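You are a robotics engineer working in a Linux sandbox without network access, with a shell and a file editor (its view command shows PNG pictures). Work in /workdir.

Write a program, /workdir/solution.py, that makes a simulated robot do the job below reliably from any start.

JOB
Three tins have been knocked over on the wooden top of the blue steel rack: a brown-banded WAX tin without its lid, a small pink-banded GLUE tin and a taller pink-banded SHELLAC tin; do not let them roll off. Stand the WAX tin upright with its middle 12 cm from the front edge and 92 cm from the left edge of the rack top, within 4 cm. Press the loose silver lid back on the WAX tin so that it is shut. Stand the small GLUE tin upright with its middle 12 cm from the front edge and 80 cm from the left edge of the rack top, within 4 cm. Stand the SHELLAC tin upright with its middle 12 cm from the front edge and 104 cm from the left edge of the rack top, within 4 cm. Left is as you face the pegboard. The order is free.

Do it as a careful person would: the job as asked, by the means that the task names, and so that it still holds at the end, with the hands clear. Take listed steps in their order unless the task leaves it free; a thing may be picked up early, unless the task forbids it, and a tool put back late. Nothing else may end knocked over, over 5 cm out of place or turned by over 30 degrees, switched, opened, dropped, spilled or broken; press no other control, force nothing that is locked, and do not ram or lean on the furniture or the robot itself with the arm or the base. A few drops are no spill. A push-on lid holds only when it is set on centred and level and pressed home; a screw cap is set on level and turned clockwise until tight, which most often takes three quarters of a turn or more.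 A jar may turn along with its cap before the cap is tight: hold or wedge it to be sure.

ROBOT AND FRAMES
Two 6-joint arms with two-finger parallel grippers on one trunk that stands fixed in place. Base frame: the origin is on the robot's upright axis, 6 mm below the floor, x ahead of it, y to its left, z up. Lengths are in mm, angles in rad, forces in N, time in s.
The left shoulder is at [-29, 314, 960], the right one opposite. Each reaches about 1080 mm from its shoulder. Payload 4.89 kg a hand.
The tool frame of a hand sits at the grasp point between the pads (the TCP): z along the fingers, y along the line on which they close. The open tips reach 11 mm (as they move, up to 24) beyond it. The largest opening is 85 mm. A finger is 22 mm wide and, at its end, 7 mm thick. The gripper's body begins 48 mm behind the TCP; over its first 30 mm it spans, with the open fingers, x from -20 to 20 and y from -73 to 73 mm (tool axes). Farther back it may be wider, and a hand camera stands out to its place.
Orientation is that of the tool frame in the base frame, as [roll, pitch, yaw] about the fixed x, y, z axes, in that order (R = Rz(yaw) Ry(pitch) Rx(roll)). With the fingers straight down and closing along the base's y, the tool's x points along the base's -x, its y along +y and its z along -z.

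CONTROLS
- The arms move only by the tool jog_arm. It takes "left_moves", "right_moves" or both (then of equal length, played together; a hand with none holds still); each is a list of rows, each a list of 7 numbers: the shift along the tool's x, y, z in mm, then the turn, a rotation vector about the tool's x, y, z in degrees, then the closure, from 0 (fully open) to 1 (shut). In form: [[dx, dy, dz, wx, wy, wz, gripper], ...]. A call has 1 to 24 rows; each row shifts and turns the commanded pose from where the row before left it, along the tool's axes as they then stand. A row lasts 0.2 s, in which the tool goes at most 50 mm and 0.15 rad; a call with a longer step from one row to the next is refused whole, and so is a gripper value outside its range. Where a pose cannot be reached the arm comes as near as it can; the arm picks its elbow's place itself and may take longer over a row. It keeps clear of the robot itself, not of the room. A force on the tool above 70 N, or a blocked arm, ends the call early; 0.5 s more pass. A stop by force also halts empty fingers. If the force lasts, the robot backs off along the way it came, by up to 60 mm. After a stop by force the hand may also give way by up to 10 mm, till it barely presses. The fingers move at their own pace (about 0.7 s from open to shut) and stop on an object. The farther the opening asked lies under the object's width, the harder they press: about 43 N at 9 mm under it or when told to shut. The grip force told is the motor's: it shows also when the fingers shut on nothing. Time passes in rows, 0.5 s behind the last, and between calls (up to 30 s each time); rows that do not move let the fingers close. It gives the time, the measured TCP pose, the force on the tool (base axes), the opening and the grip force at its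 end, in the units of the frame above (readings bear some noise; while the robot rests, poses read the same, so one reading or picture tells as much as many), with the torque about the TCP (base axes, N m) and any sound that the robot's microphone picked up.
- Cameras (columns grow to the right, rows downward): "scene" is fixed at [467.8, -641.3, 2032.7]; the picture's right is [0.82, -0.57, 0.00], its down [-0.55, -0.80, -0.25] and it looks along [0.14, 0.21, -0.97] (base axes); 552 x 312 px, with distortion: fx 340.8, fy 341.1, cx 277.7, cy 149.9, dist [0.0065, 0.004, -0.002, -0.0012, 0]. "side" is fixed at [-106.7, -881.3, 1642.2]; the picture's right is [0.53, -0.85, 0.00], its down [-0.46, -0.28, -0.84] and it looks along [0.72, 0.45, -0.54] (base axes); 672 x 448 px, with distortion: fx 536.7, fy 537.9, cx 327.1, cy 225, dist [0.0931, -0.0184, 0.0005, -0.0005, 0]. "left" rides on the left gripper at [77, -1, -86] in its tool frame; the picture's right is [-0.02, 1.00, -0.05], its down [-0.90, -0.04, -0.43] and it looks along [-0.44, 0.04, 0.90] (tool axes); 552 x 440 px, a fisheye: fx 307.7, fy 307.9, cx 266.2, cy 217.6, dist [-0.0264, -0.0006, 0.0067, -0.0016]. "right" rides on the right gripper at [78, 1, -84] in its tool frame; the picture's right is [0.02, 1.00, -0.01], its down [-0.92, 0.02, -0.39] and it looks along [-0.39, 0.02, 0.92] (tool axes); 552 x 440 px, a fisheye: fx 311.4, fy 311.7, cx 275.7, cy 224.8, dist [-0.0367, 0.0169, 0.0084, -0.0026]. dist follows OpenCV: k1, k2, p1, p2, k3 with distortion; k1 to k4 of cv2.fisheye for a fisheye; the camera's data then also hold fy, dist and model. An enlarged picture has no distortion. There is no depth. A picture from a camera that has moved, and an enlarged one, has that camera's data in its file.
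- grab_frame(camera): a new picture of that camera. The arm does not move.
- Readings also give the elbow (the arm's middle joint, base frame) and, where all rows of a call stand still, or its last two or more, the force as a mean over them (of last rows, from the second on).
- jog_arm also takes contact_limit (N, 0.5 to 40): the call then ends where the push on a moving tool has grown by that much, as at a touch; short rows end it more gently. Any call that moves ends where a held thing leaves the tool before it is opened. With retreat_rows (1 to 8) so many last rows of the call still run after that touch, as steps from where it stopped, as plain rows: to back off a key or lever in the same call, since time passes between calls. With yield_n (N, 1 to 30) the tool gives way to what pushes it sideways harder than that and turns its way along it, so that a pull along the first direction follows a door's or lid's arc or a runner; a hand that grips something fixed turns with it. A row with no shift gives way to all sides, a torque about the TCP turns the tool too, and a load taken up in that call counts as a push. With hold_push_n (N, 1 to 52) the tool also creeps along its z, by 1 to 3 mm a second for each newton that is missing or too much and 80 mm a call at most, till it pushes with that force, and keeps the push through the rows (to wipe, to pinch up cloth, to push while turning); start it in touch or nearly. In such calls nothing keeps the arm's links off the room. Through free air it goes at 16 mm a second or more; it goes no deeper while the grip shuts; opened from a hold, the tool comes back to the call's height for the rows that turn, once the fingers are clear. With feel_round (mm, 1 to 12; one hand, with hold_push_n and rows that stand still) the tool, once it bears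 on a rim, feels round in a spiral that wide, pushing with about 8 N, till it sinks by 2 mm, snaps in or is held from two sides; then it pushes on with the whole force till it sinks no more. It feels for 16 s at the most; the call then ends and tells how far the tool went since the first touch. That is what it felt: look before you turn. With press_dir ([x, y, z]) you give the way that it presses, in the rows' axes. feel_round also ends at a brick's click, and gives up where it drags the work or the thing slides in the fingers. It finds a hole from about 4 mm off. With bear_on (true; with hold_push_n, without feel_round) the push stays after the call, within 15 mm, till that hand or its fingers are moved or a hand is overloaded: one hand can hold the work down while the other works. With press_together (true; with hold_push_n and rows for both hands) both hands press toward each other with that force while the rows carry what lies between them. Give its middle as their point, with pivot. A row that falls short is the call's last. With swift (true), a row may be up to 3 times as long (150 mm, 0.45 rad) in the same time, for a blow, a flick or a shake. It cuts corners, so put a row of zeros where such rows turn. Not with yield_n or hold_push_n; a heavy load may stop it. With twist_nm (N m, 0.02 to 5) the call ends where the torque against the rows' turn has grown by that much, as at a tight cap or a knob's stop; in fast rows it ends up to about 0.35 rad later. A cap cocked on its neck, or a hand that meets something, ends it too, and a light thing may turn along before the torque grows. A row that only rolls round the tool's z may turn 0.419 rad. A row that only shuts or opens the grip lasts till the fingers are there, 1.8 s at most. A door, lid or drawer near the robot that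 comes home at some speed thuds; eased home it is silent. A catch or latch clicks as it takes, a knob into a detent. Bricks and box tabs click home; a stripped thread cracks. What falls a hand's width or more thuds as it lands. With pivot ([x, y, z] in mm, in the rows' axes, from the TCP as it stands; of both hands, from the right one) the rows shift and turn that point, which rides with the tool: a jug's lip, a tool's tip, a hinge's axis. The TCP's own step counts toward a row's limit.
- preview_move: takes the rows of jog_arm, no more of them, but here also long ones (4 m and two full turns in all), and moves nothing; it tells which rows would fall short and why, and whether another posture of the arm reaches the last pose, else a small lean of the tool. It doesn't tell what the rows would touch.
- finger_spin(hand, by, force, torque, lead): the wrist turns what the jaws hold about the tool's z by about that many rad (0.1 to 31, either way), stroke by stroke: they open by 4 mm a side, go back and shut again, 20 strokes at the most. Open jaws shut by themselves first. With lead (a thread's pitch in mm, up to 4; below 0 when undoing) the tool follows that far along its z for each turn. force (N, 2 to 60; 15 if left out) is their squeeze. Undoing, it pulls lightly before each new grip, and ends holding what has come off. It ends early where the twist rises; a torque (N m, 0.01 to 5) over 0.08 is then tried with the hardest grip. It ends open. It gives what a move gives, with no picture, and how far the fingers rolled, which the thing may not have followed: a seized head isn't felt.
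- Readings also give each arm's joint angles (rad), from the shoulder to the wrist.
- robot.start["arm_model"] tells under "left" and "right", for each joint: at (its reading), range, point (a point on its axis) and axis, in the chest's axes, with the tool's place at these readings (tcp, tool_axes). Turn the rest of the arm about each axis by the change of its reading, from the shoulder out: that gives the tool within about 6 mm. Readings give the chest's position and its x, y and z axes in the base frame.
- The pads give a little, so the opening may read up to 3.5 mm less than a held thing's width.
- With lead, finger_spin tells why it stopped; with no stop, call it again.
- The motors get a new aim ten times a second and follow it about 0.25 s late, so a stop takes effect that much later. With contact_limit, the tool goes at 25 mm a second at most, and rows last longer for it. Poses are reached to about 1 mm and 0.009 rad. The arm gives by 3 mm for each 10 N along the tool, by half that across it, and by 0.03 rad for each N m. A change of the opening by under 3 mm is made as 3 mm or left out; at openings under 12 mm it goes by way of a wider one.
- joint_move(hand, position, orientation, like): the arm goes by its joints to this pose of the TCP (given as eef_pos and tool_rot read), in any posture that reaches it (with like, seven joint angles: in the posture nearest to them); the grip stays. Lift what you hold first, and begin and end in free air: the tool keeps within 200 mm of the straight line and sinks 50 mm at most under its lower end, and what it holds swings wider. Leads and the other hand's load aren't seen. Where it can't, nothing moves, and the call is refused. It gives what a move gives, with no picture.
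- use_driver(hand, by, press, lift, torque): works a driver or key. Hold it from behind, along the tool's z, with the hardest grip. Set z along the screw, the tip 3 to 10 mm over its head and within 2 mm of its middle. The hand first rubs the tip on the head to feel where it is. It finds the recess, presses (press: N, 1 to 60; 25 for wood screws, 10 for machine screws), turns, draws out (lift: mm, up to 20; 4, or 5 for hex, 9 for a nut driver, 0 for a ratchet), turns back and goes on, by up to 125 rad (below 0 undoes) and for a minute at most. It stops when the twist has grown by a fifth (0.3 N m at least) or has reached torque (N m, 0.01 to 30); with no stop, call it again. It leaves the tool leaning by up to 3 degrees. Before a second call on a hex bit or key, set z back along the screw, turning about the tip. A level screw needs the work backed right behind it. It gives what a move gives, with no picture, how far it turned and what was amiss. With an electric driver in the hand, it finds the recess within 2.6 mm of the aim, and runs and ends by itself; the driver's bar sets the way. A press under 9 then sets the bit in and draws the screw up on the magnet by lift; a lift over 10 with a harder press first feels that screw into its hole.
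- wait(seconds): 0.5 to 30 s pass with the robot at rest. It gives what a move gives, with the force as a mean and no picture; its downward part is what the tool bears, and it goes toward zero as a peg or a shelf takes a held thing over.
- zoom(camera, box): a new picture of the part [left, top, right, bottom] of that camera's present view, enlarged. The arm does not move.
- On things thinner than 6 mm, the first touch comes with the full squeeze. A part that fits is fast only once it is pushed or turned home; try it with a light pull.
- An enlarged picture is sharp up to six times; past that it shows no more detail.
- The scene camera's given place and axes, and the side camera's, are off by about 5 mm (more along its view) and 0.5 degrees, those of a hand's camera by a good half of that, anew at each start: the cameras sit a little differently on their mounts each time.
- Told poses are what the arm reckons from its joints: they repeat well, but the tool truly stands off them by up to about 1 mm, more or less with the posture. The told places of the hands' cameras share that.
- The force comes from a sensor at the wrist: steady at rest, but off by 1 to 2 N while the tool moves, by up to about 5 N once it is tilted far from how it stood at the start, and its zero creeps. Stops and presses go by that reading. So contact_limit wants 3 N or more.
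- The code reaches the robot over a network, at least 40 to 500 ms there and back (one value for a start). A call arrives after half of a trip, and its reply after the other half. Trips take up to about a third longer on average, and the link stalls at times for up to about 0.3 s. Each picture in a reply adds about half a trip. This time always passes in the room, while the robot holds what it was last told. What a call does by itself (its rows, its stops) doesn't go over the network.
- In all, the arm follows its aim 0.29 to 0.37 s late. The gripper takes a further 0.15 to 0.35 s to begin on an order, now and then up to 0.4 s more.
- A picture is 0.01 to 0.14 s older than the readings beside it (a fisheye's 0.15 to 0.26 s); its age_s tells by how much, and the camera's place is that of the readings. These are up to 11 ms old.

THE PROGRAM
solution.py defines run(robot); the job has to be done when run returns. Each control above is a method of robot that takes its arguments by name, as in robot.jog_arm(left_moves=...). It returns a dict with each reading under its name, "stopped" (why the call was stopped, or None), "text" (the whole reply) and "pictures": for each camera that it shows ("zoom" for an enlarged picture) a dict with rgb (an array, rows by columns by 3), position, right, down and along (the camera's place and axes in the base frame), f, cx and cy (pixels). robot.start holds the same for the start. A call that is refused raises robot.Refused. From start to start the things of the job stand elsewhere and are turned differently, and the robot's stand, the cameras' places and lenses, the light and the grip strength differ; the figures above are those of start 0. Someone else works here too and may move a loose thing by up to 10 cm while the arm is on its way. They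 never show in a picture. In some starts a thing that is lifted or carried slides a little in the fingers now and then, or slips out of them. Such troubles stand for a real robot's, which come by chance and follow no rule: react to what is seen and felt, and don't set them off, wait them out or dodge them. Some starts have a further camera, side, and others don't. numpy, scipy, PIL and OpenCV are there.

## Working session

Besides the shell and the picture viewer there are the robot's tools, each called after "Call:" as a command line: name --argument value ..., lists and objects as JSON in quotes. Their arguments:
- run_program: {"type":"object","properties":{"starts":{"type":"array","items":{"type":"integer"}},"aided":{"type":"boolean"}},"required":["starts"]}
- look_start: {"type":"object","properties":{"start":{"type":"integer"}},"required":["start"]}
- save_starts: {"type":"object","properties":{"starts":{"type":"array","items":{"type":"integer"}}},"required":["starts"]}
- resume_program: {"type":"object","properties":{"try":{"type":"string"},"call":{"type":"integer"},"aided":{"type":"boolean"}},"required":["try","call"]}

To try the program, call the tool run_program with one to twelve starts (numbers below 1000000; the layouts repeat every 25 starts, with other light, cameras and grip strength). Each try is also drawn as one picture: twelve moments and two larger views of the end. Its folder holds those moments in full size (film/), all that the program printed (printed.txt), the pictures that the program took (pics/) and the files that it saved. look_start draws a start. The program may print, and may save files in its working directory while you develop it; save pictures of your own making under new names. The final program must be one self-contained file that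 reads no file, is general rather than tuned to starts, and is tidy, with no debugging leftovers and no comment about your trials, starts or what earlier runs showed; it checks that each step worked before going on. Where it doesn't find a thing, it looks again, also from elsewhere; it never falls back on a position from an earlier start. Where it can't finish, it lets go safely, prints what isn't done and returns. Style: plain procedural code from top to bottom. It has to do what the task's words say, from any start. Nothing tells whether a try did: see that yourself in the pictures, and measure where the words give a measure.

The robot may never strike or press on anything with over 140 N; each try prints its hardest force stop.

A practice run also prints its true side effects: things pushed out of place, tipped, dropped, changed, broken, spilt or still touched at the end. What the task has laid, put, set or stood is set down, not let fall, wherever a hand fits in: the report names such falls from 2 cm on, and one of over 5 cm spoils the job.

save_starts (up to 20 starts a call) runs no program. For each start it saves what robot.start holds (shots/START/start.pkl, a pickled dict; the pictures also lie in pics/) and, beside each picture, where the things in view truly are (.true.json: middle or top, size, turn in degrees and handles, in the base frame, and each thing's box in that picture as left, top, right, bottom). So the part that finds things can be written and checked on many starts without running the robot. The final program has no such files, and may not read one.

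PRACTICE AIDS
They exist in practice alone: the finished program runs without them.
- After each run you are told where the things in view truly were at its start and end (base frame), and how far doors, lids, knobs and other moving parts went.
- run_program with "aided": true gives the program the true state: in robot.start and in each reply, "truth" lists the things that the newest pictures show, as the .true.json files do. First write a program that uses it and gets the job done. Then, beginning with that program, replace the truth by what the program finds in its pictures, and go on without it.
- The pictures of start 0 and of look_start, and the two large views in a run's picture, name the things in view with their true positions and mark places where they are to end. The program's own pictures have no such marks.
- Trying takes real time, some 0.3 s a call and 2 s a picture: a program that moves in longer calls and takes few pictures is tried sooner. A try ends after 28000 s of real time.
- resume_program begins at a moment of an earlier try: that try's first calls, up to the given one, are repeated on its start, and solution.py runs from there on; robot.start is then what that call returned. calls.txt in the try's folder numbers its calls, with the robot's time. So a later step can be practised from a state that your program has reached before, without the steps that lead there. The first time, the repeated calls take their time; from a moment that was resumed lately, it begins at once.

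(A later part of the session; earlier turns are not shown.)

```bash
cd /workdir && sed -n 520,1090p solution.py
```

```text
def viewing_pose(job, hand, eye, target):
    """A clear tool pose whose camera sees the target from near the eye point, and its cost."""
    offsets = grid((0, -60, -120, -200, -300, 60, 130), (0, -50, -110, -180), (0, -60, 60))
    eyes = np.array(eye, float) + offsets
    rolls = np.radians([0, -20, 20, -45, 45, -70, 70])
    past_fingers = turn(X, -0.2)
    cameras = make_pose(frame(target - eyes, -X)[:, None] @ turn(Z, rolls) @ past_fingers, eyes[:, None])
    poses = cameras @ inverse(job["mount"][hand])
    gaps, joints = clearance(job, hand, poses, FULL_OPENING, surroundings(job))
    cost = np.linalg.norm(offsets, axis=-1)[:, None] + 70 * np.abs(rolls)
    cost += 200 * np.maximum(0, 0.6 - joints[..., 2]) + 200 * np.maximum(0, 0.6 - np.sin(joints[..., 4]))
    cost[gaps < 40] = np.inf
    best = np.unravel_index(cost.argmin(), cost.shape)
    return poses[best], cost[best]


# ---------------------------------------------------------------- fitting shapes to edges

def line_points(start, end, count):
    """Edge points along a line, in rows of place, direction and the step in tone (not known here)."""
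    points = np.linspace(start, end, count + 2)[1:-1]
    return np.hstack([points, np.tile(unit(np.subtract(end, start)), (count, 1)), 0 * points])


def cylinder_outline(solid, eye):
    """The edges of a cylinder that show from an eye point, all in the cylinder's own frame."""
    radius, half = solid["half"]
    facing = np.arctan2(eye[1], eye[0])
    limit = np.arccos(min(1.0, radius / np.hypot(eye[0], eye[1])))
    parts = []
    for side in (-1, 1) if limit > 0.5 else ():
        out = radius * arm_plane(facing + side * limit)[0]
        parts.append(line_points(out - half * Z, out + half * Z, int(half / 3)))
    angles = np.linspace(-np.pi, np.pi, 48, endpoint=False)
    out, along = arm_plane(facing + angles)
    for level, width, step in solid["rings"]:
        whole = abs(level) == 1 and level * eye[2] > half + 0.15 * np.hypot(eye[0], eye[1])
        if width < 1 and not whole:
            width, step = 1, np.zeros(3)
        ring = np.hstack([width * radius * out + level * half * Z, along, np.tile(step, (len(out), 1))])
        parts.append(ring if whole else ring[np.abs(angles) < limit - 0.2])
    return np.vstack(parts)


def box_outline(solid, eye):
    half, parts = solid["half"], []
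    for a, b in itertools.combinations(grid(*[(-1, 1)] * 3), 2):
        if (a != b).sum() == 1 and ((a == b) & (a * eye > half)).any():
            parts.append(line_points(a * half, b * half, int(half[a != b][0] / 5)))
    return np.vstack(parts)


def rack_outline(solid, eye):
    """The edges of the wooden top near the eye; the wood lies a little inside the steel frame."""
    corners = [(4, 3, 0), (RACK_LENGTH - 4, 3, 0), (RACK_LENGTH - 4, RACK_DEPTH - 5, 0), (4, RACK_DEPTH - 5, 0)]
    edges = np.vstack([line_points(corners[i - 1], corners[i], n) for i, n in enumerate((36, 120, 14, 60))])
    return edges[np.abs(edges[:, 0] - eye[0]) < 520]


def find_edges(view, points, directions, steps, reach):
    """For model edge points: the nearest clear edge in the picture, its normal and its weight."""
    pixels = project(view, points)
    along = unit(project(view, points + directions) - pixels)
    across = along[:, ::-1] * [-1, 1]
    scale = view["f"] / np.linalg.norm(points.mean(0) - view["pose"][:3, 3])
    reach = max(2.5, reach * scale)
    offsets = np.arange(-int(2 * reach) - 3, int(2 * reach) + 4) / 2
    spots = pixels[:, None] + offsets[:, None] * across[:, None]
    profile = np.mean([sample(view["tone"], spots + k * along[:, None]) for k in (-2, 0, 2)], 0)
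    change, expected = (profile[:, 4:] - profile[:, :-4]) * [1, 2, 2], unit(steps[:, None] * [1, 2, 2])
    strength = np.where(expected.any(-1), np.maximum(dot(change, expected), 0), np.linalg.norm(change, axis=-1))
    before, here, after = strength[:, :-2], strength[:, 1:-1], strength[:, 2:]
    offsets = offsets[3:-3]
    peaks = (here >= before) & (here > after)
    rating = peaks * np.minimum(here, 0.25) * np.exp(-0.7 * (offsets / reach) ** 2)
    pick = np.arange(len(points)), rating.argmax(1)
    nudge = (after - before)[pick] / (4 * np.maximum((2 * here - before - after)[pick], 1e-6))
    found = pixels + (offsets[pick[1]] + np.clip(nudge, -0.25, 0.25))[:, None] * across
    weight = peaks[pick] * np.clip((here[pick] - 0.025) / 0.05, 0, 1) * sample(view["free"], found)
    return found, across, weight


def fit_edges(views, solid, slack, others, reaches=(9, 6, 4, 3)):
    """Shift, turn and scale a solid until its edges lie on those in the views.

    slack tells how far it may go: three shifts (mm), three turns (rad) and a share of each size.
    The result's "match" is the share of its "seen" outline points that lie on an edge.
    """
    slack, first, change = np.array(slack, float), solid, np.zeros(len(slack))
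    sizes = [0, 0, 1] if len(solid["half"]) == 2 else [0, 1, 2]

    def shaped(values):
        values = values * slack
        rotation = turn(values[3:6], 1.0) @ first["pose"][:3, :3]
        half = first["half"] * (1 + values[6:])
        rise = (half[-1] - first["half"][-1]) * abs(rotation[2, 2])
        return dict(first, half=half, pose=make_pose(rotation, first["pose"][:3, 3] + values[:3] + rise * Z))

    def misses(values, matches):
        now = shaped(values)
        return np.concatenate([
            dot(project(view, transform(now["pose"], local * now["half"][sizes])) - found, across) / blur
            for view, local, blur, found, across, _ in matches])

    for reach in reaches:
        matches = []
        for view in views:
            eye = transform(inverse(solid["pose"]), view["pose"][None, :3, 3])[0]
            edge = solid["outline"](solid, eye)
            edge = edge[in_sight(view, transform(solid["pose"], edge[:, :3]), others)]
            if len(edge) > 8:
                points = transform(solid["pose"], edge[:, :3])
                blur = 1 + 0.3 * view["f"] / np.linalg.norm(points.mean(0) - view["pose"][:3, 3])
                edges = find_edges(view, points, edge[:, 3:6] @ solid["pose"][:3, :3].T, edge[:, 6:], reach)
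                matches.append((view, edge[:, :3] / solid["half"][sizes], blur, *edges))
        if not matches:
            return dict(first, match=0.0, seen=0)
        weight = np.concatenate([match[-1] for match in matches])
        change = least_squares(lambda v: np.concatenate([weight * misses(v, matches), np.repeat(v / 2, 24)]),
                               change, loss="cauchy", f_scale=max(1.0, reach / 4), max_nfev=12).x
        solid = shaped(change)
    return dict(solid, match=np.mean(weight * (np.abs(misses(change, matches)) < 1.5)), seen=len(weight))


# ---------------------------------------------------------------- finding the rack

def front_edge_evidence(views, spots, inward):
    """How much each spot looks like the top's front edge: warm wood behind it, none before it."""
    votes, seen = 0, 0
    for view in views:
        probes = [spots + depth * inward for depth in (14, 50, 110)] + [spots - 10 * inward - 10 * Z]
        pixels = project(view, np.array(probes))
        warmth = sample(view["tone"][..., 1] + view["tone"][..., 2], pixels)
        free = sample(view["free"], pixels).min(0)
        step = warmth[:3].min(0) - warmth[3] - 0.5 * np.abs(warmth[0] - warmth[1])
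        votes, seen = votes + free * (np.clip(step, 0, 0.3) - 0.1), seen + free
    return votes / np.sqrt(np.maximum(seen, 1))


def find_front_edge(views):
    """A rack frame somewhere on the front edge, from views in the base frame, or None."""
    def evidence(lines, stations):
        inward, leftward = arm_plane(lines[:, 0, None])
        spots = lines[:, 1, None, None] * inward - stations[:, None] * leftward + RACK_HEIGHT_ABOUT * Z
        return front_edge_evidence(views, spots, inward)

    def score(lines):
        return evidence(lines, np.arange(-900.0, 1500.0, 50.0)).clip(-0.03).sum(-1)

    lines = grid(np.radians(np.arange(-80, 80, 1.5)), np.arange(300, 900, 10))
    line, strength = climb(score, lines[score(lines).argmax()], [0.01, 5])
    if strength < 1.5:
        return None
    inward, leftward = arm_plane(line[0])
    return make_pose(frame(Z, -leftward), line[1] * inward + RACK_HEIGHT_ABOUT * Z)


def find_left_end(views, places):
    """The place along the front edge where the blue beam, the posts and the top's end put it."""
    beam = grid(np.arange(10, RACK_LENGTH, 20), [0], [-36])
    posts = grid([20, RACK_LENGTH / 2, RACK_LENGTH - 20], [0], np.arange(-100, -300, -25))
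    ends = grid([3, RACK_LENGTH - 3], np.arange(20, 230, 20), [0])
    offsets = places[:, None, None] * X
    votes, seen, end_score = 0, 0, 0
    for view in views:
        steel = np.vstack([beam, posts]) + offsets
        beside = np.vstack([np.tile([0, 14, 65], (len(beam), 1)), np.tile(55 * X, (len(posts), 1))])
        pixels = project(view, np.array([steel, steel - beside, steel + beside]))
        warmth = sample(view["tone"][..., 1] + view["tone"][..., 2], pixels)
        free = sample(view["free"], pixels).min(0) * (view["pose"][1, 3] < -60)
        votes = votes + free * (np.clip(warmth[1:].min(0) - warmth[0], 0, 0.3) - 0.1)
        seen = seen + free
        pixels = project(view, np.array([ends + offsets - 7 * X, ends + offsets + 7 * X]))
        step = np.linalg.norm(np.diff(sample(view["tone"], pixels), axis=0)[0], axis=-1)
        end_score += 3 * np.median(np.minimum(step, 0.3) * sample(view["free"], pixels).min(0), -1)
    score = (votes / np.sqrt(np.maximum(seen, 1))).sum(-1) + end_score
    score += 0.3 * front_edge_evidence(views, beam * X + offsets, Y).sum(-1)
    return places[ndimage.gaussian_filter1d(score, 1.5).argmax()]


def move_rack(job, views, change):
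    """Correct the rack frame and carry the views and things over into it."""
    job["rack"] = job["rack"] @ change
    for item in views + list(job["things"].values()):
        item["pose"] = inverse(change) @ item["pose"]


def refine_rack(job, views):
    """Fit the rack frame to the top's edges, setting out from several places; tell how well they matched."""
    move_rack(job, views, shift(find_left_end(views, np.arange(-400.0, 400.0, 4.0)) * X))
    tops = [{"pose": shift(aside * X), "half": np.ones(3), "outline": rack_outline} for aside in (0, -15, 15, -30, 30)]
    fits = [fit_edges(views, top, [20, 20, 15, 0, 0, 0.03, 0, 0, 0], [shelves()], (20, 14, 10, 6, 4)) for top in tops]
    top = max(fits, key=lambda fit: fit["match"])
    move_rack(job, views, top["pose"])
    return top["match"]


# ---------------------------------------------------------------- finding the things

def side_patch(radius, low, high, rings):
    """Points on a band round a cylinder, in rows of place, normal and area."""
    angles, levels = grid(np.linspace(0, 2 * np.pi, 12, endpoint=False), (np.arange(rings) + 0.5) / rings).T
    out = arm_plane(angles + levels)[0]
    area = np.full(len(out), 2 * np.pi * radius * (high - low) / len(out))
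    return np.column_stack([radius * out + np.outer(low + levels * (high - low), Z), out, area])


def end_patch(radius, z):
    index = np.arange(14)
    places = radius * np.sqrt((index + 0.5) / 14)[:, None] * arm_plane(2.4 * index)[0] + z * Z
    return np.column_stack([places, np.tile(np.sign(z) * Z, (14, 1)), np.full(14, np.pi * radius ** 2 / 14)])


def halo_patch(radius, half):
    """Points beside a cylinder, with normals that make them count where they show next to it."""
    shell = side_patch(radius + 20, -half, half, 2)
    along = np.cross(Z, shell[:, 3:6])
    areas = (0.16 * radius * half, 0.16 * radius * half, 0.08 * radius ** 2, 0.08 * radius ** 2)
    return np.vstack([np.column_stack([shell[:, :3], normal + 0 * along, np.full(len(shell), area)])
                      for normal, area in zip((along, -along, Z, -Z), areas)])


def appearance(name, lidded=False):
    """A tin or the lid: its solid, and its surface as patches with the materials that they show."""
    def step(upper, lower):
        return np.subtract(MATERIALS[lower][0], MATERIALS[upper][0])

    if name == "lid":
        half = LID_HEIGHT / 2
        metal = np.vstack([end_patch(LID_RADIUS, half), side_patch(LID_RADIUS, -half, half, 1)])
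        return cylinder(np.eye(4), LID_RADIUS, LID_HEIGHT), [(metal, "metal"), (halo_patch(LID_RADIUS, half), "around")]
    radius, body, lid, band = TINS[name]
    is_open = name == "wax" and not lidded
    half = (body if is_open else body + lid) / 2
    band_foot, band_top, label_top = body * np.array([0.105, 0.41, 0.92]) - half
    solid = dict(cylinder(np.eye(4), radius, 2 * half), lid_from=np.inf if is_open else body - half)
    if is_open:
        solid["rings"][1] = (1, 1 - 2.9 / radius, step("brown", "metal"))
    solid["rings"] += [(band_foot / half, 1, step(band, "metal")), (band_top / half, 1, step("paper", band)),
                       (label_top / half, 1, step("metal", "paper"))]
    return solid, [(side_patch(radius, band_foot, band_top, 3), band),
                   (side_patch(radius, band_top, label_top, 3), "paper"),
                   (np.vstack([side_patch(radius, label_top, half, 1), end_patch(radius, -half)]), "metal"),
                   (end_patch(radius, half), "brown" if is_open else "metal"),
                   (halo_patch(radius, half), "around")]


def unexplained(view, solids):
    """1 where none of the solids shows; and the same, but only against the rack top."""
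    weight = view["free"].copy()
    for solid in solids:
        weight *= 1 - silhouette(view, solid)
    return weight, weight * silhouette(view, box(np.eye(4), [0, 6, -1], [RACK_LENGTH, RACK_DEPTH - 15, 0]))


def evidence_maps(view, explained):
    """For each material, how much each pixel speaks for it; nothing where a found thing shows."""
    shows, (weight, on_top) = view["is"], unexplained(view, explained)
    against = 0.6 * shows["wood"] + 0.4 * shows["carton"] + 0.4
    for_it = {"metal": shows["metal"] + 0.8 * shows["paper"], "pink": shows["pink"] + 0.15 * shows["paper"],
              "paper": shows["paper"] + 0.8 * shows["metal"] + 0.4 * shows["blue"],
              "brown": shows["brown"] + 0.6 * shows["carton"], "yellow": shows["yellow"]}
    maps = {name: weight * (1.4 * value - against) for name, value in for_it.items()}
    return dict(maps, around=on_top * -(shows["metal"] + shows["paper"]))


def carton_maps(view, explained):
    """How much each pixel looks like card, and how warm its colour is, with labels painted over."""
    def painted_over(image, outside):
        image = np.where(on_top > 0.5, cv2.blur(image, (3, 3)), np.float32(outside))
        return cv2.morphologyEx(image, cv2.MORPH_CLOSE, cv2.getStructuringElement(cv2.MORPH_ELLIPSE, (33, 33)))

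    weight, on_top = unexplained(view, explained)
    on_top *= 1 - cv2.dilate(view["is"]["yellow"], np.ones((7, 7)))
    card = painted_over(view["is"]["carton"] + view["is"]["brown"], 0)
    warmth = painted_over(view["tone"][..., 1] + view["tone"][..., 2], -1)
    label = view["is"]["paper"] + view["is"]["metal"]
    return {"top": on_top * (1.5 * card - 0.4) - 0.1 * weight, "warmth": cv2.merge([warmth, on_top]),
            "side": on_top * (1.5 * np.maximum(card, label) - 0.4) - 0.1 * weight}


def silhouette(view, solid):
    """1 where a solid shows in a view."""
    half = solid["half"]
    if len(half) == 2:
        angles, levels = grid(np.linspace(0, 2 * np.pi, 24), (-1, 1)).T
        pieces = [half[0] * arm_plane(angles)[0] + np.outer(levels * half[1], Z)]
    else:
        cuts = np.linspace(-1, 1, int(half[0] / 30) + 2)
        pieces = [grid(pair, (-1, 0, 1), (-1, 1)) * half for pair in zip(cuts, cuts[1:])]
    mask = np.zeros_like(view["free"])
    for piece in pieces:
        cv2.fillConvexPoly(mask, cv2.convexHull(np.int32(project(view, transform(solid["pose"], piece)))), 1)
    return mask


def surface_evidence(views, maps, patches, poses):
    """How much of a surface's area in sight (mm2) agrees with the views, and that whole area.

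    The poses may also stretch the surface. Both results are means over the views, nearer ones first.
    """
    stretch = np.linalg.norm(poses[:, :3, :3], axis=1)
    agreeing, whole, weights = 0, 0, 1e-3
    for view, evidence in zip(views, maps):
        to_eye = view["pose"][:3, 3] - poses[:, :3, 3]
        weight = sample(view["free"], project(view, poses[:, :3, 3])) * np.minimum(1, 2.5e5 / dot(to_eye, to_eye))
        if not weight.any():
            continue
        local_eye = (unit(to_eye)[:, None] @ poses[:, :3, :3])[:, 0] / stretch ** 2 * stretch.prod(-1)[:, None]
        for patch, material in patches:
            area = np.maximum(local_eye @ patch[:, 3:6].T, 0) * patch[:, 6] * weight[:, None]
            agreeing = agreeing + dot(area, sample(evidence[material], project(view, transform(poses, patch[:, :3]))))
            whole = whole + area.sum(-1) * (material != "around")
        weights = weights + weight
    return agreeing / (weights + 0.3) + np.zeros(len(poses)), whole / (weights + 0.3) + np.ones(len(poses))


def carton_score(views, maps, values, depth):
    """How well boxes (x, y, heading, half sizes) show as card that is warmer than the wood beside it."""
    halves = np.clip(values[:, 3:], *CARTON_HALVES)
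    poses = make_pose(turn(Z, values[:, 2]), np.column_stack([values[:, :2], halves[:, 2]]))
    points = grid(*[(-1, -0.75, -0.25, 0.25, 0.75, 1)] * 3)
    outward = np.trunc(points)
    on_face, on_edge = (np.abs(outward).sum(-1) == count for count in (1, 2))
    faces = np.column_stack([points, outward, np.full(len(points), 0.25)])[on_face]
    stretched = poses * np.column_stack([halves, np.ones(len(halves))])[:, None]
    patches = [(faces[faces[:, 5] > 0], "top"), (faces[faces[:, 5] == 0], "side")]
    area = surface_evidence(views, maps, patches, stretched)[0]
    probes = np.array([transform(poses, points[on_edge] * halves[:, None] + step * outward[on_edge])
                       for step in (-depth, depth)])
    steps, seen = 0, 20
    for view, evidence in zip(views, maps):
        eye = transform(inverse(poses), view["pose"][None, :3, 3])
        outline = (eye * outward[on_edge] > halves[:, None]).sum(-1) == 1
        inside, outside = sample(evidence["warmth"], project(view, probes))
        weight = outline * inside[..., 1] * outside[..., 1] * np.minimum(1, 2.5e5 / dot(eye, eye))
        steps = steps + dot(weight, np.clip((inside - outside)[..., 0] / 0.15, -1, 1))
        seen = seen + weight.sum(-1)
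    return steps / seen + area / 50000


def find_carton(views, explained):
    """The box that fits the carton's colour and edges and bears the raised tins best, or None."""
    maps = [carton_maps(view, explained) for view in views]
    raised = [solid["pose"][:3, 3] * [1, 1, 0] + 40 * Z for solid in explained if underside(solid, solid["pose"]) > 60]

    def refined(values, depth):
        return climb(lambda tries: carton_score(views, maps, tries, depth), values,
                     depth * np.array([1, 1, 0.012, 0.5, 0.5, 0.25]), rounds=6)

    usual = np.mean(CARTON_HALVES, 0)[:, None]
    seeds, fits = [], []
    for heading in np.radians(np.arange(-90, 90, 20)):
        tries = grid(np.arange(100, RACK_LENGTH - 80, 30), np.arange(60, 280, 30), [heading], *usual)
        seeds.append(refined(tries[carton_score(views, maps, tries, 24).argmax()], 12))
    for seed, _ in sorted(seeds, key=lambda seed: -seed[1])[:5]:
        best, score = refined(seed, 5)
        half = np.clip(best[3:], *CARTON_HALVES)
        carton = box(make_pose(turn(Z, best[2]), [*best[:2], half[2]]), -half, half, 2)
        carton = fit_edges(views, carton, [8, 8, 0, 0, 0, 0.1, 0.05, 0.05, 0.08], explained, (9, 6, 4))
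        overhang = distance_to(carton, np.reshape(raised, (-1, 3))).clip(0, 20).sum()
        if score > 0.25:
            fits.append((score + carton["match"] - 0.01 * overhang, carton))
    return max(fits, key=lambda fit: fit[0])[1] if fits else None


def find_candles(views, explained):
    patches = [(np.vstack([side_patch(1, -1, 1, 6), end_patch(1, 1)]), "yellow")]

    def poses(values):
        halves = np.clip(values[:, [2, 2, 3]], [35, 35, 38], [46, 46, 75])
        return make_pose(np.eye(3) * halves[:, None], np.column_stack([values[:, :2], halves[:, 2]]))

    def score(values):
        """What a candle there would add, less twice what speaks against it."""
        return (surface_evidence(views, maps, patches, poses(values))[0]
                + 2 * surface_evidence(views, doubts, patches, poses(values))[0])

    candles = []
    tries = grid(np.arange(40, RACK_LENGTH, 20), np.arange(30, 330, 20), [40], (45, 65))
    while len(candles) < 5:
        maps = [evidence_maps(view, explained + candles) for view in views]
        doubts = [{"yellow": np.minimum(evidence["yellow"], 0)} for evidence in maps]
        best, area = climb(score, tries[score(tries).argmax()], [12, 12, 2, 8])
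        if area < 1000:
            break
        pose = poses(best[None])[0]
        candles.append(cylinder(shift(pose[:3, 3]), pose[0, 0], 2 * pose[2, 2], 3))
    candles = [fit_edges(views, candle, [12, 12, 0, 0, 0, 0, 0.08, 0.12], explained + candles[:i] + candles[i + 1:])
               for i, candle in enumerate(candles)]
    return [candle for candle in candles if not any(
        other["match"] > candle["match"] and distance_to(other, candle["pose"][:3, 3]) < 10 for other in candles)]


def resting_poses(solid, values):
    """Poses of a cylinder from rows of x, y, heading, lean (0 upright) and the height it rests on."""
    x, y, heading, lean, floor = values.T
    radius, half = solid["half"]
    z = floor + radius * np.abs(np.sin(lean)) + half * np.abs(np.cos(lean))
    return make_pose(turn(Z, heading) @ turn(Y, lean), np.column_stack([x, y, z]))


def search_thing(views, maps, name, lidded, supports, others):
    """Likely places of a tin or the lid, standing or lying on the top or on one of the supports."""
    solid, patches = appearance(name, lidded)
    stances = [(0, 0)]
    if name != "lid":
        stances += [(0, np.pi)] + [(heading, np.pi / 2) for heading in np.arange(16) * np.pi / 8]
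    floor = grid(np.arange(20, RACK_LENGTH, 12), np.arange(4, RACK_DEPTH - 30, 12), [0])
    spots = np.vstack([floor] + [floor[distance_to(support, floor + support["pose"][2, 3] * Z) < 60]
                                 + (support["pose"][2, 3] + support["half"][-1]) * Z for support in supports])
    middles = spots + min(solid["half"]) * Z
    bare = sum(sample(view["is"]["wood"] + view["is"]["yellow"], project(view, middles)) for view in views)
    spots = spots[bare < 0.45 * sum(sample(view["free"], project(view, middles)) for view in views)]
    tries = np.array([(x, y, *stance, height) for x, y, height in spots for stance in stances]).reshape(-1, 5)

    def score(values):
        poses = resting_poses(solid, values)
        area = surface_evidence(views, maps, patches, poses)[0]
        for other in others:
            area -= 100 * np.maximum(0, min(solid["half"]) - 8 - distance_to(other, poses[:, :3, 3]))
        return area

    found, scores = [], score(tries) if len(tries) else np.zeros(1)
    while len(found) < 4 and scores.max() > 0:
        seed = tries[scores.argmax()]
        scores[(np.abs(tries - seed)[:, [0, 1, 3, 4]] < [50, 50, 1, 20]).all(-1)] = 0
        best, area = climb(score, seed, [7, 7, 0.2, 0, 4 * (seed[4] > 0)], 5, 80)
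        pose = resting_poses(solid, best[None])
        whole = surface_evidence(views, maps, patches, pose)[1][0]
        found.append(dict(solid, pose=pose[0], area=area, share=area / whole))
    return found


def is_upright(solid):
    return solid["pose"][2, 2] > 0.95


def is_lying(solid):
    return abs(solid["pose"][2, 2]) < 0.5


def underside(solid, poses):
    """The height of a cylinder's lowest point in each of the poses."""
    radius, half = solid["half"]
    return poses[..., 2, 3] - half * np.abs(poses[..., 2, 2]) - radius * np.hypot(poses[..., 0, 2], poses[..., 1, 2])


def refit(views, solid, others, height_slack=0.0):
    """Fit a resting thing to the edges in the views."""
    slack = [25, 25, height_slack, 0, 0, 0.3 * is_lying(solid), *0 * solid["half"]]
    return fit_edges(views, solid, slack, others)


def find_things(views, lidded):
    """Everything on the rack top, by name."""
    for view in views:
        label_materials(view, [])
    carton = find_carton(views, [])
    things, wanted = {}, list(TINS) + ([] if lidded else ["lid"])
    while wanted:
        maps = [evidence_maps(view, things.values()) for view in views]
        supports = [carton] if carton else []
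        others = supports + list(things.values())
        names = [name for name in wanted if name != "lid"] or ["lid"]
        if names == ["lid"]:
            supports = [solid for solid in others if is_upright(solid)]
        options = [(name, solid) for name in names
                   for solid in search_thing(views, maps, name, lidded, supports, others)]
        options = [(name, refit(views, solid, others, 8)) for name, solid in
                   sorted(options, key=lambda option: -option[1]["area"])[:5] if solid["share"] > 0.12]
        options = [option for option in options if option[1]["match"] > GOOD_MATCH]
        if options:
            name, things[name] = max(options, key=lambda option: option[1]["area"] * option[1]["match"] ** 2)
            names = [name]
        wanted = [name for name in wanted if name not in names]
    for number, candle in enumerate(find_candles(views, list(things.values()))):
        things[f"candle {number}"] = candle
    carton = find_carton(views, list(things.values())) or carton
    if carton:
        things["carton"] = carton
    for name, solid in things.items():
        if name in (*TINS, "lid"):
            things[name] = refit(views, solid, [other for other in things.values() if other is not solid], 8)
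    return things


# ---------------------------------------------------------------- looking round

def find_rack(job):
    """Set the rack frame roughly; where the rack doesn't show, tip the hands and look again."""
    robot = job["robot"]
    pictures = robot.start["pictures"]
    for _ in range(3):
        views = [make_view(job, pictures[hand], hand) for hand in HANDS] + [make_view(job, pictures["scene"])]
        edge = find_front_edge(views)
        if edge is not None:
            move_rack(job, views, edge)
            move_rack(job, views, shift(find_left_end(views, np.arange(-1600.0, 400.0, 8.0)) * X))
            return True
        for hand in HANDS:
            jog(job, hand, [[0, 0, -10, 0, 7, 0]] * 3)
        pictures = {camera: robot.grab_frame(camera=camera)["pictures"][camera] for camera in (*HANDS, "scene")}
    return False


def find_lid_on_tin(views, found):
    """The things with the lid lying loose on the WAX tin, if that fits the views better than those found."""
    things = find_things(views, True)
    wax = things.get("wax")
    if not wax or not is_upright(wax) or "wax" in found and found["wax"]["match"] > wax["match"]:
        return found
    things["lid"] = dict(wax, **appearance("lid")[0])
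    wax.update(appearance("wax")[0], pose=shift(-LID_HEIGHT / 2 * Z) @ wax["pose"])
    things["lid"]["pose"] = lid_seat(things)
    return things


def survey(job):
    """Look over the whole top, each time from somewhat other places, and find all things anew."""
    unseen = {"unseen": box(np.eye(4), [0, 0, 0], [RACK_LENGTH, RACK_DEPTH, 230])}
    job["things"] = job["things"] or unseen
    if not all([park(job, hand) for hand in reversed(HANDS)]):
        return False
    job["things"], views = unseen, []
    aside = (0, 70, -70)[job["surveys"] % 3] * X
    job["surveys"] += 1
    for eye, target in np.array(SURVEY, float):
        nearer = "left" if transform(job["rack"], eye[None])[0, 1] > 0 else "right"
        hand = "left" if eye[0] < 600 else "right" if eye[0] > 800 else nearer
        park(job, other_hand(hand))
        pose, cost = viewing_pose(job, hand, eye + aside, target)
        if cost < np.inf and travel(job, hand, pose):
            views.append(take_view(job, hand))
    if not views:
        return False
    if job["rack match"] < GOOD_MATCH:
        job["rack match"] = refine_rack(job, views)
    job["things"] = find_things(views, job["shut"])
    if not job["shut"] and "lid" in job["failures"]:
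        job["things"] = find_lid_on_tin(views, job["things"])
    return job["rack match"] >= GOOD_MATCH


def confirm(job, view, name):
    """Fit a thing anew to one close view; tell whether it is still about where it was."""
    known = job["things"][name]
    poses = shift(grid((0, -4, 4), (0, -4, 4), [0])) @ known["pose"]
    fits = [refit([view], dict(known, pose=pose), others_than(job, name), 3) for pose in poses]
    seen = max(fits, key=lambda fit: fit["match"] + 0.03 * (fit is fits[0]))
    if seen["match"] < GOOD_MATCH or np.linalg.norm((seen["pose"] - known["pose"])[:3, 3]) > 12:
        return False
    job["things"][name] = seen
    return True


def is_unchanged(job, view):
    """Tell whether the things that a view shows from near are still where they were."""
    for name, known in job["things"].items():
        others = others_than(job, name) + [shelves()]
        eye = transform(inverse(known["pose"]), view["pose"][None, :3, 3])[0]
        edges = transform(known["pose"], known["outline"](known, eye)[:, :3])
        if np.linalg.norm(eye) < 450 and in_sight(view, edges, others).sum() > max(15, 0.4 * len(edges)):
            seen = refit([view], known, others, 3)
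            moved = np.linalg.norm((seen["pose"] - known["pose"])[:3, 3]) - 0.025 * np.linalg.norm(eye)
            if known["match"] > GOOD_MATCH and (seen["match"] < 0.45 or moved > 10):
                return False
    return True
```

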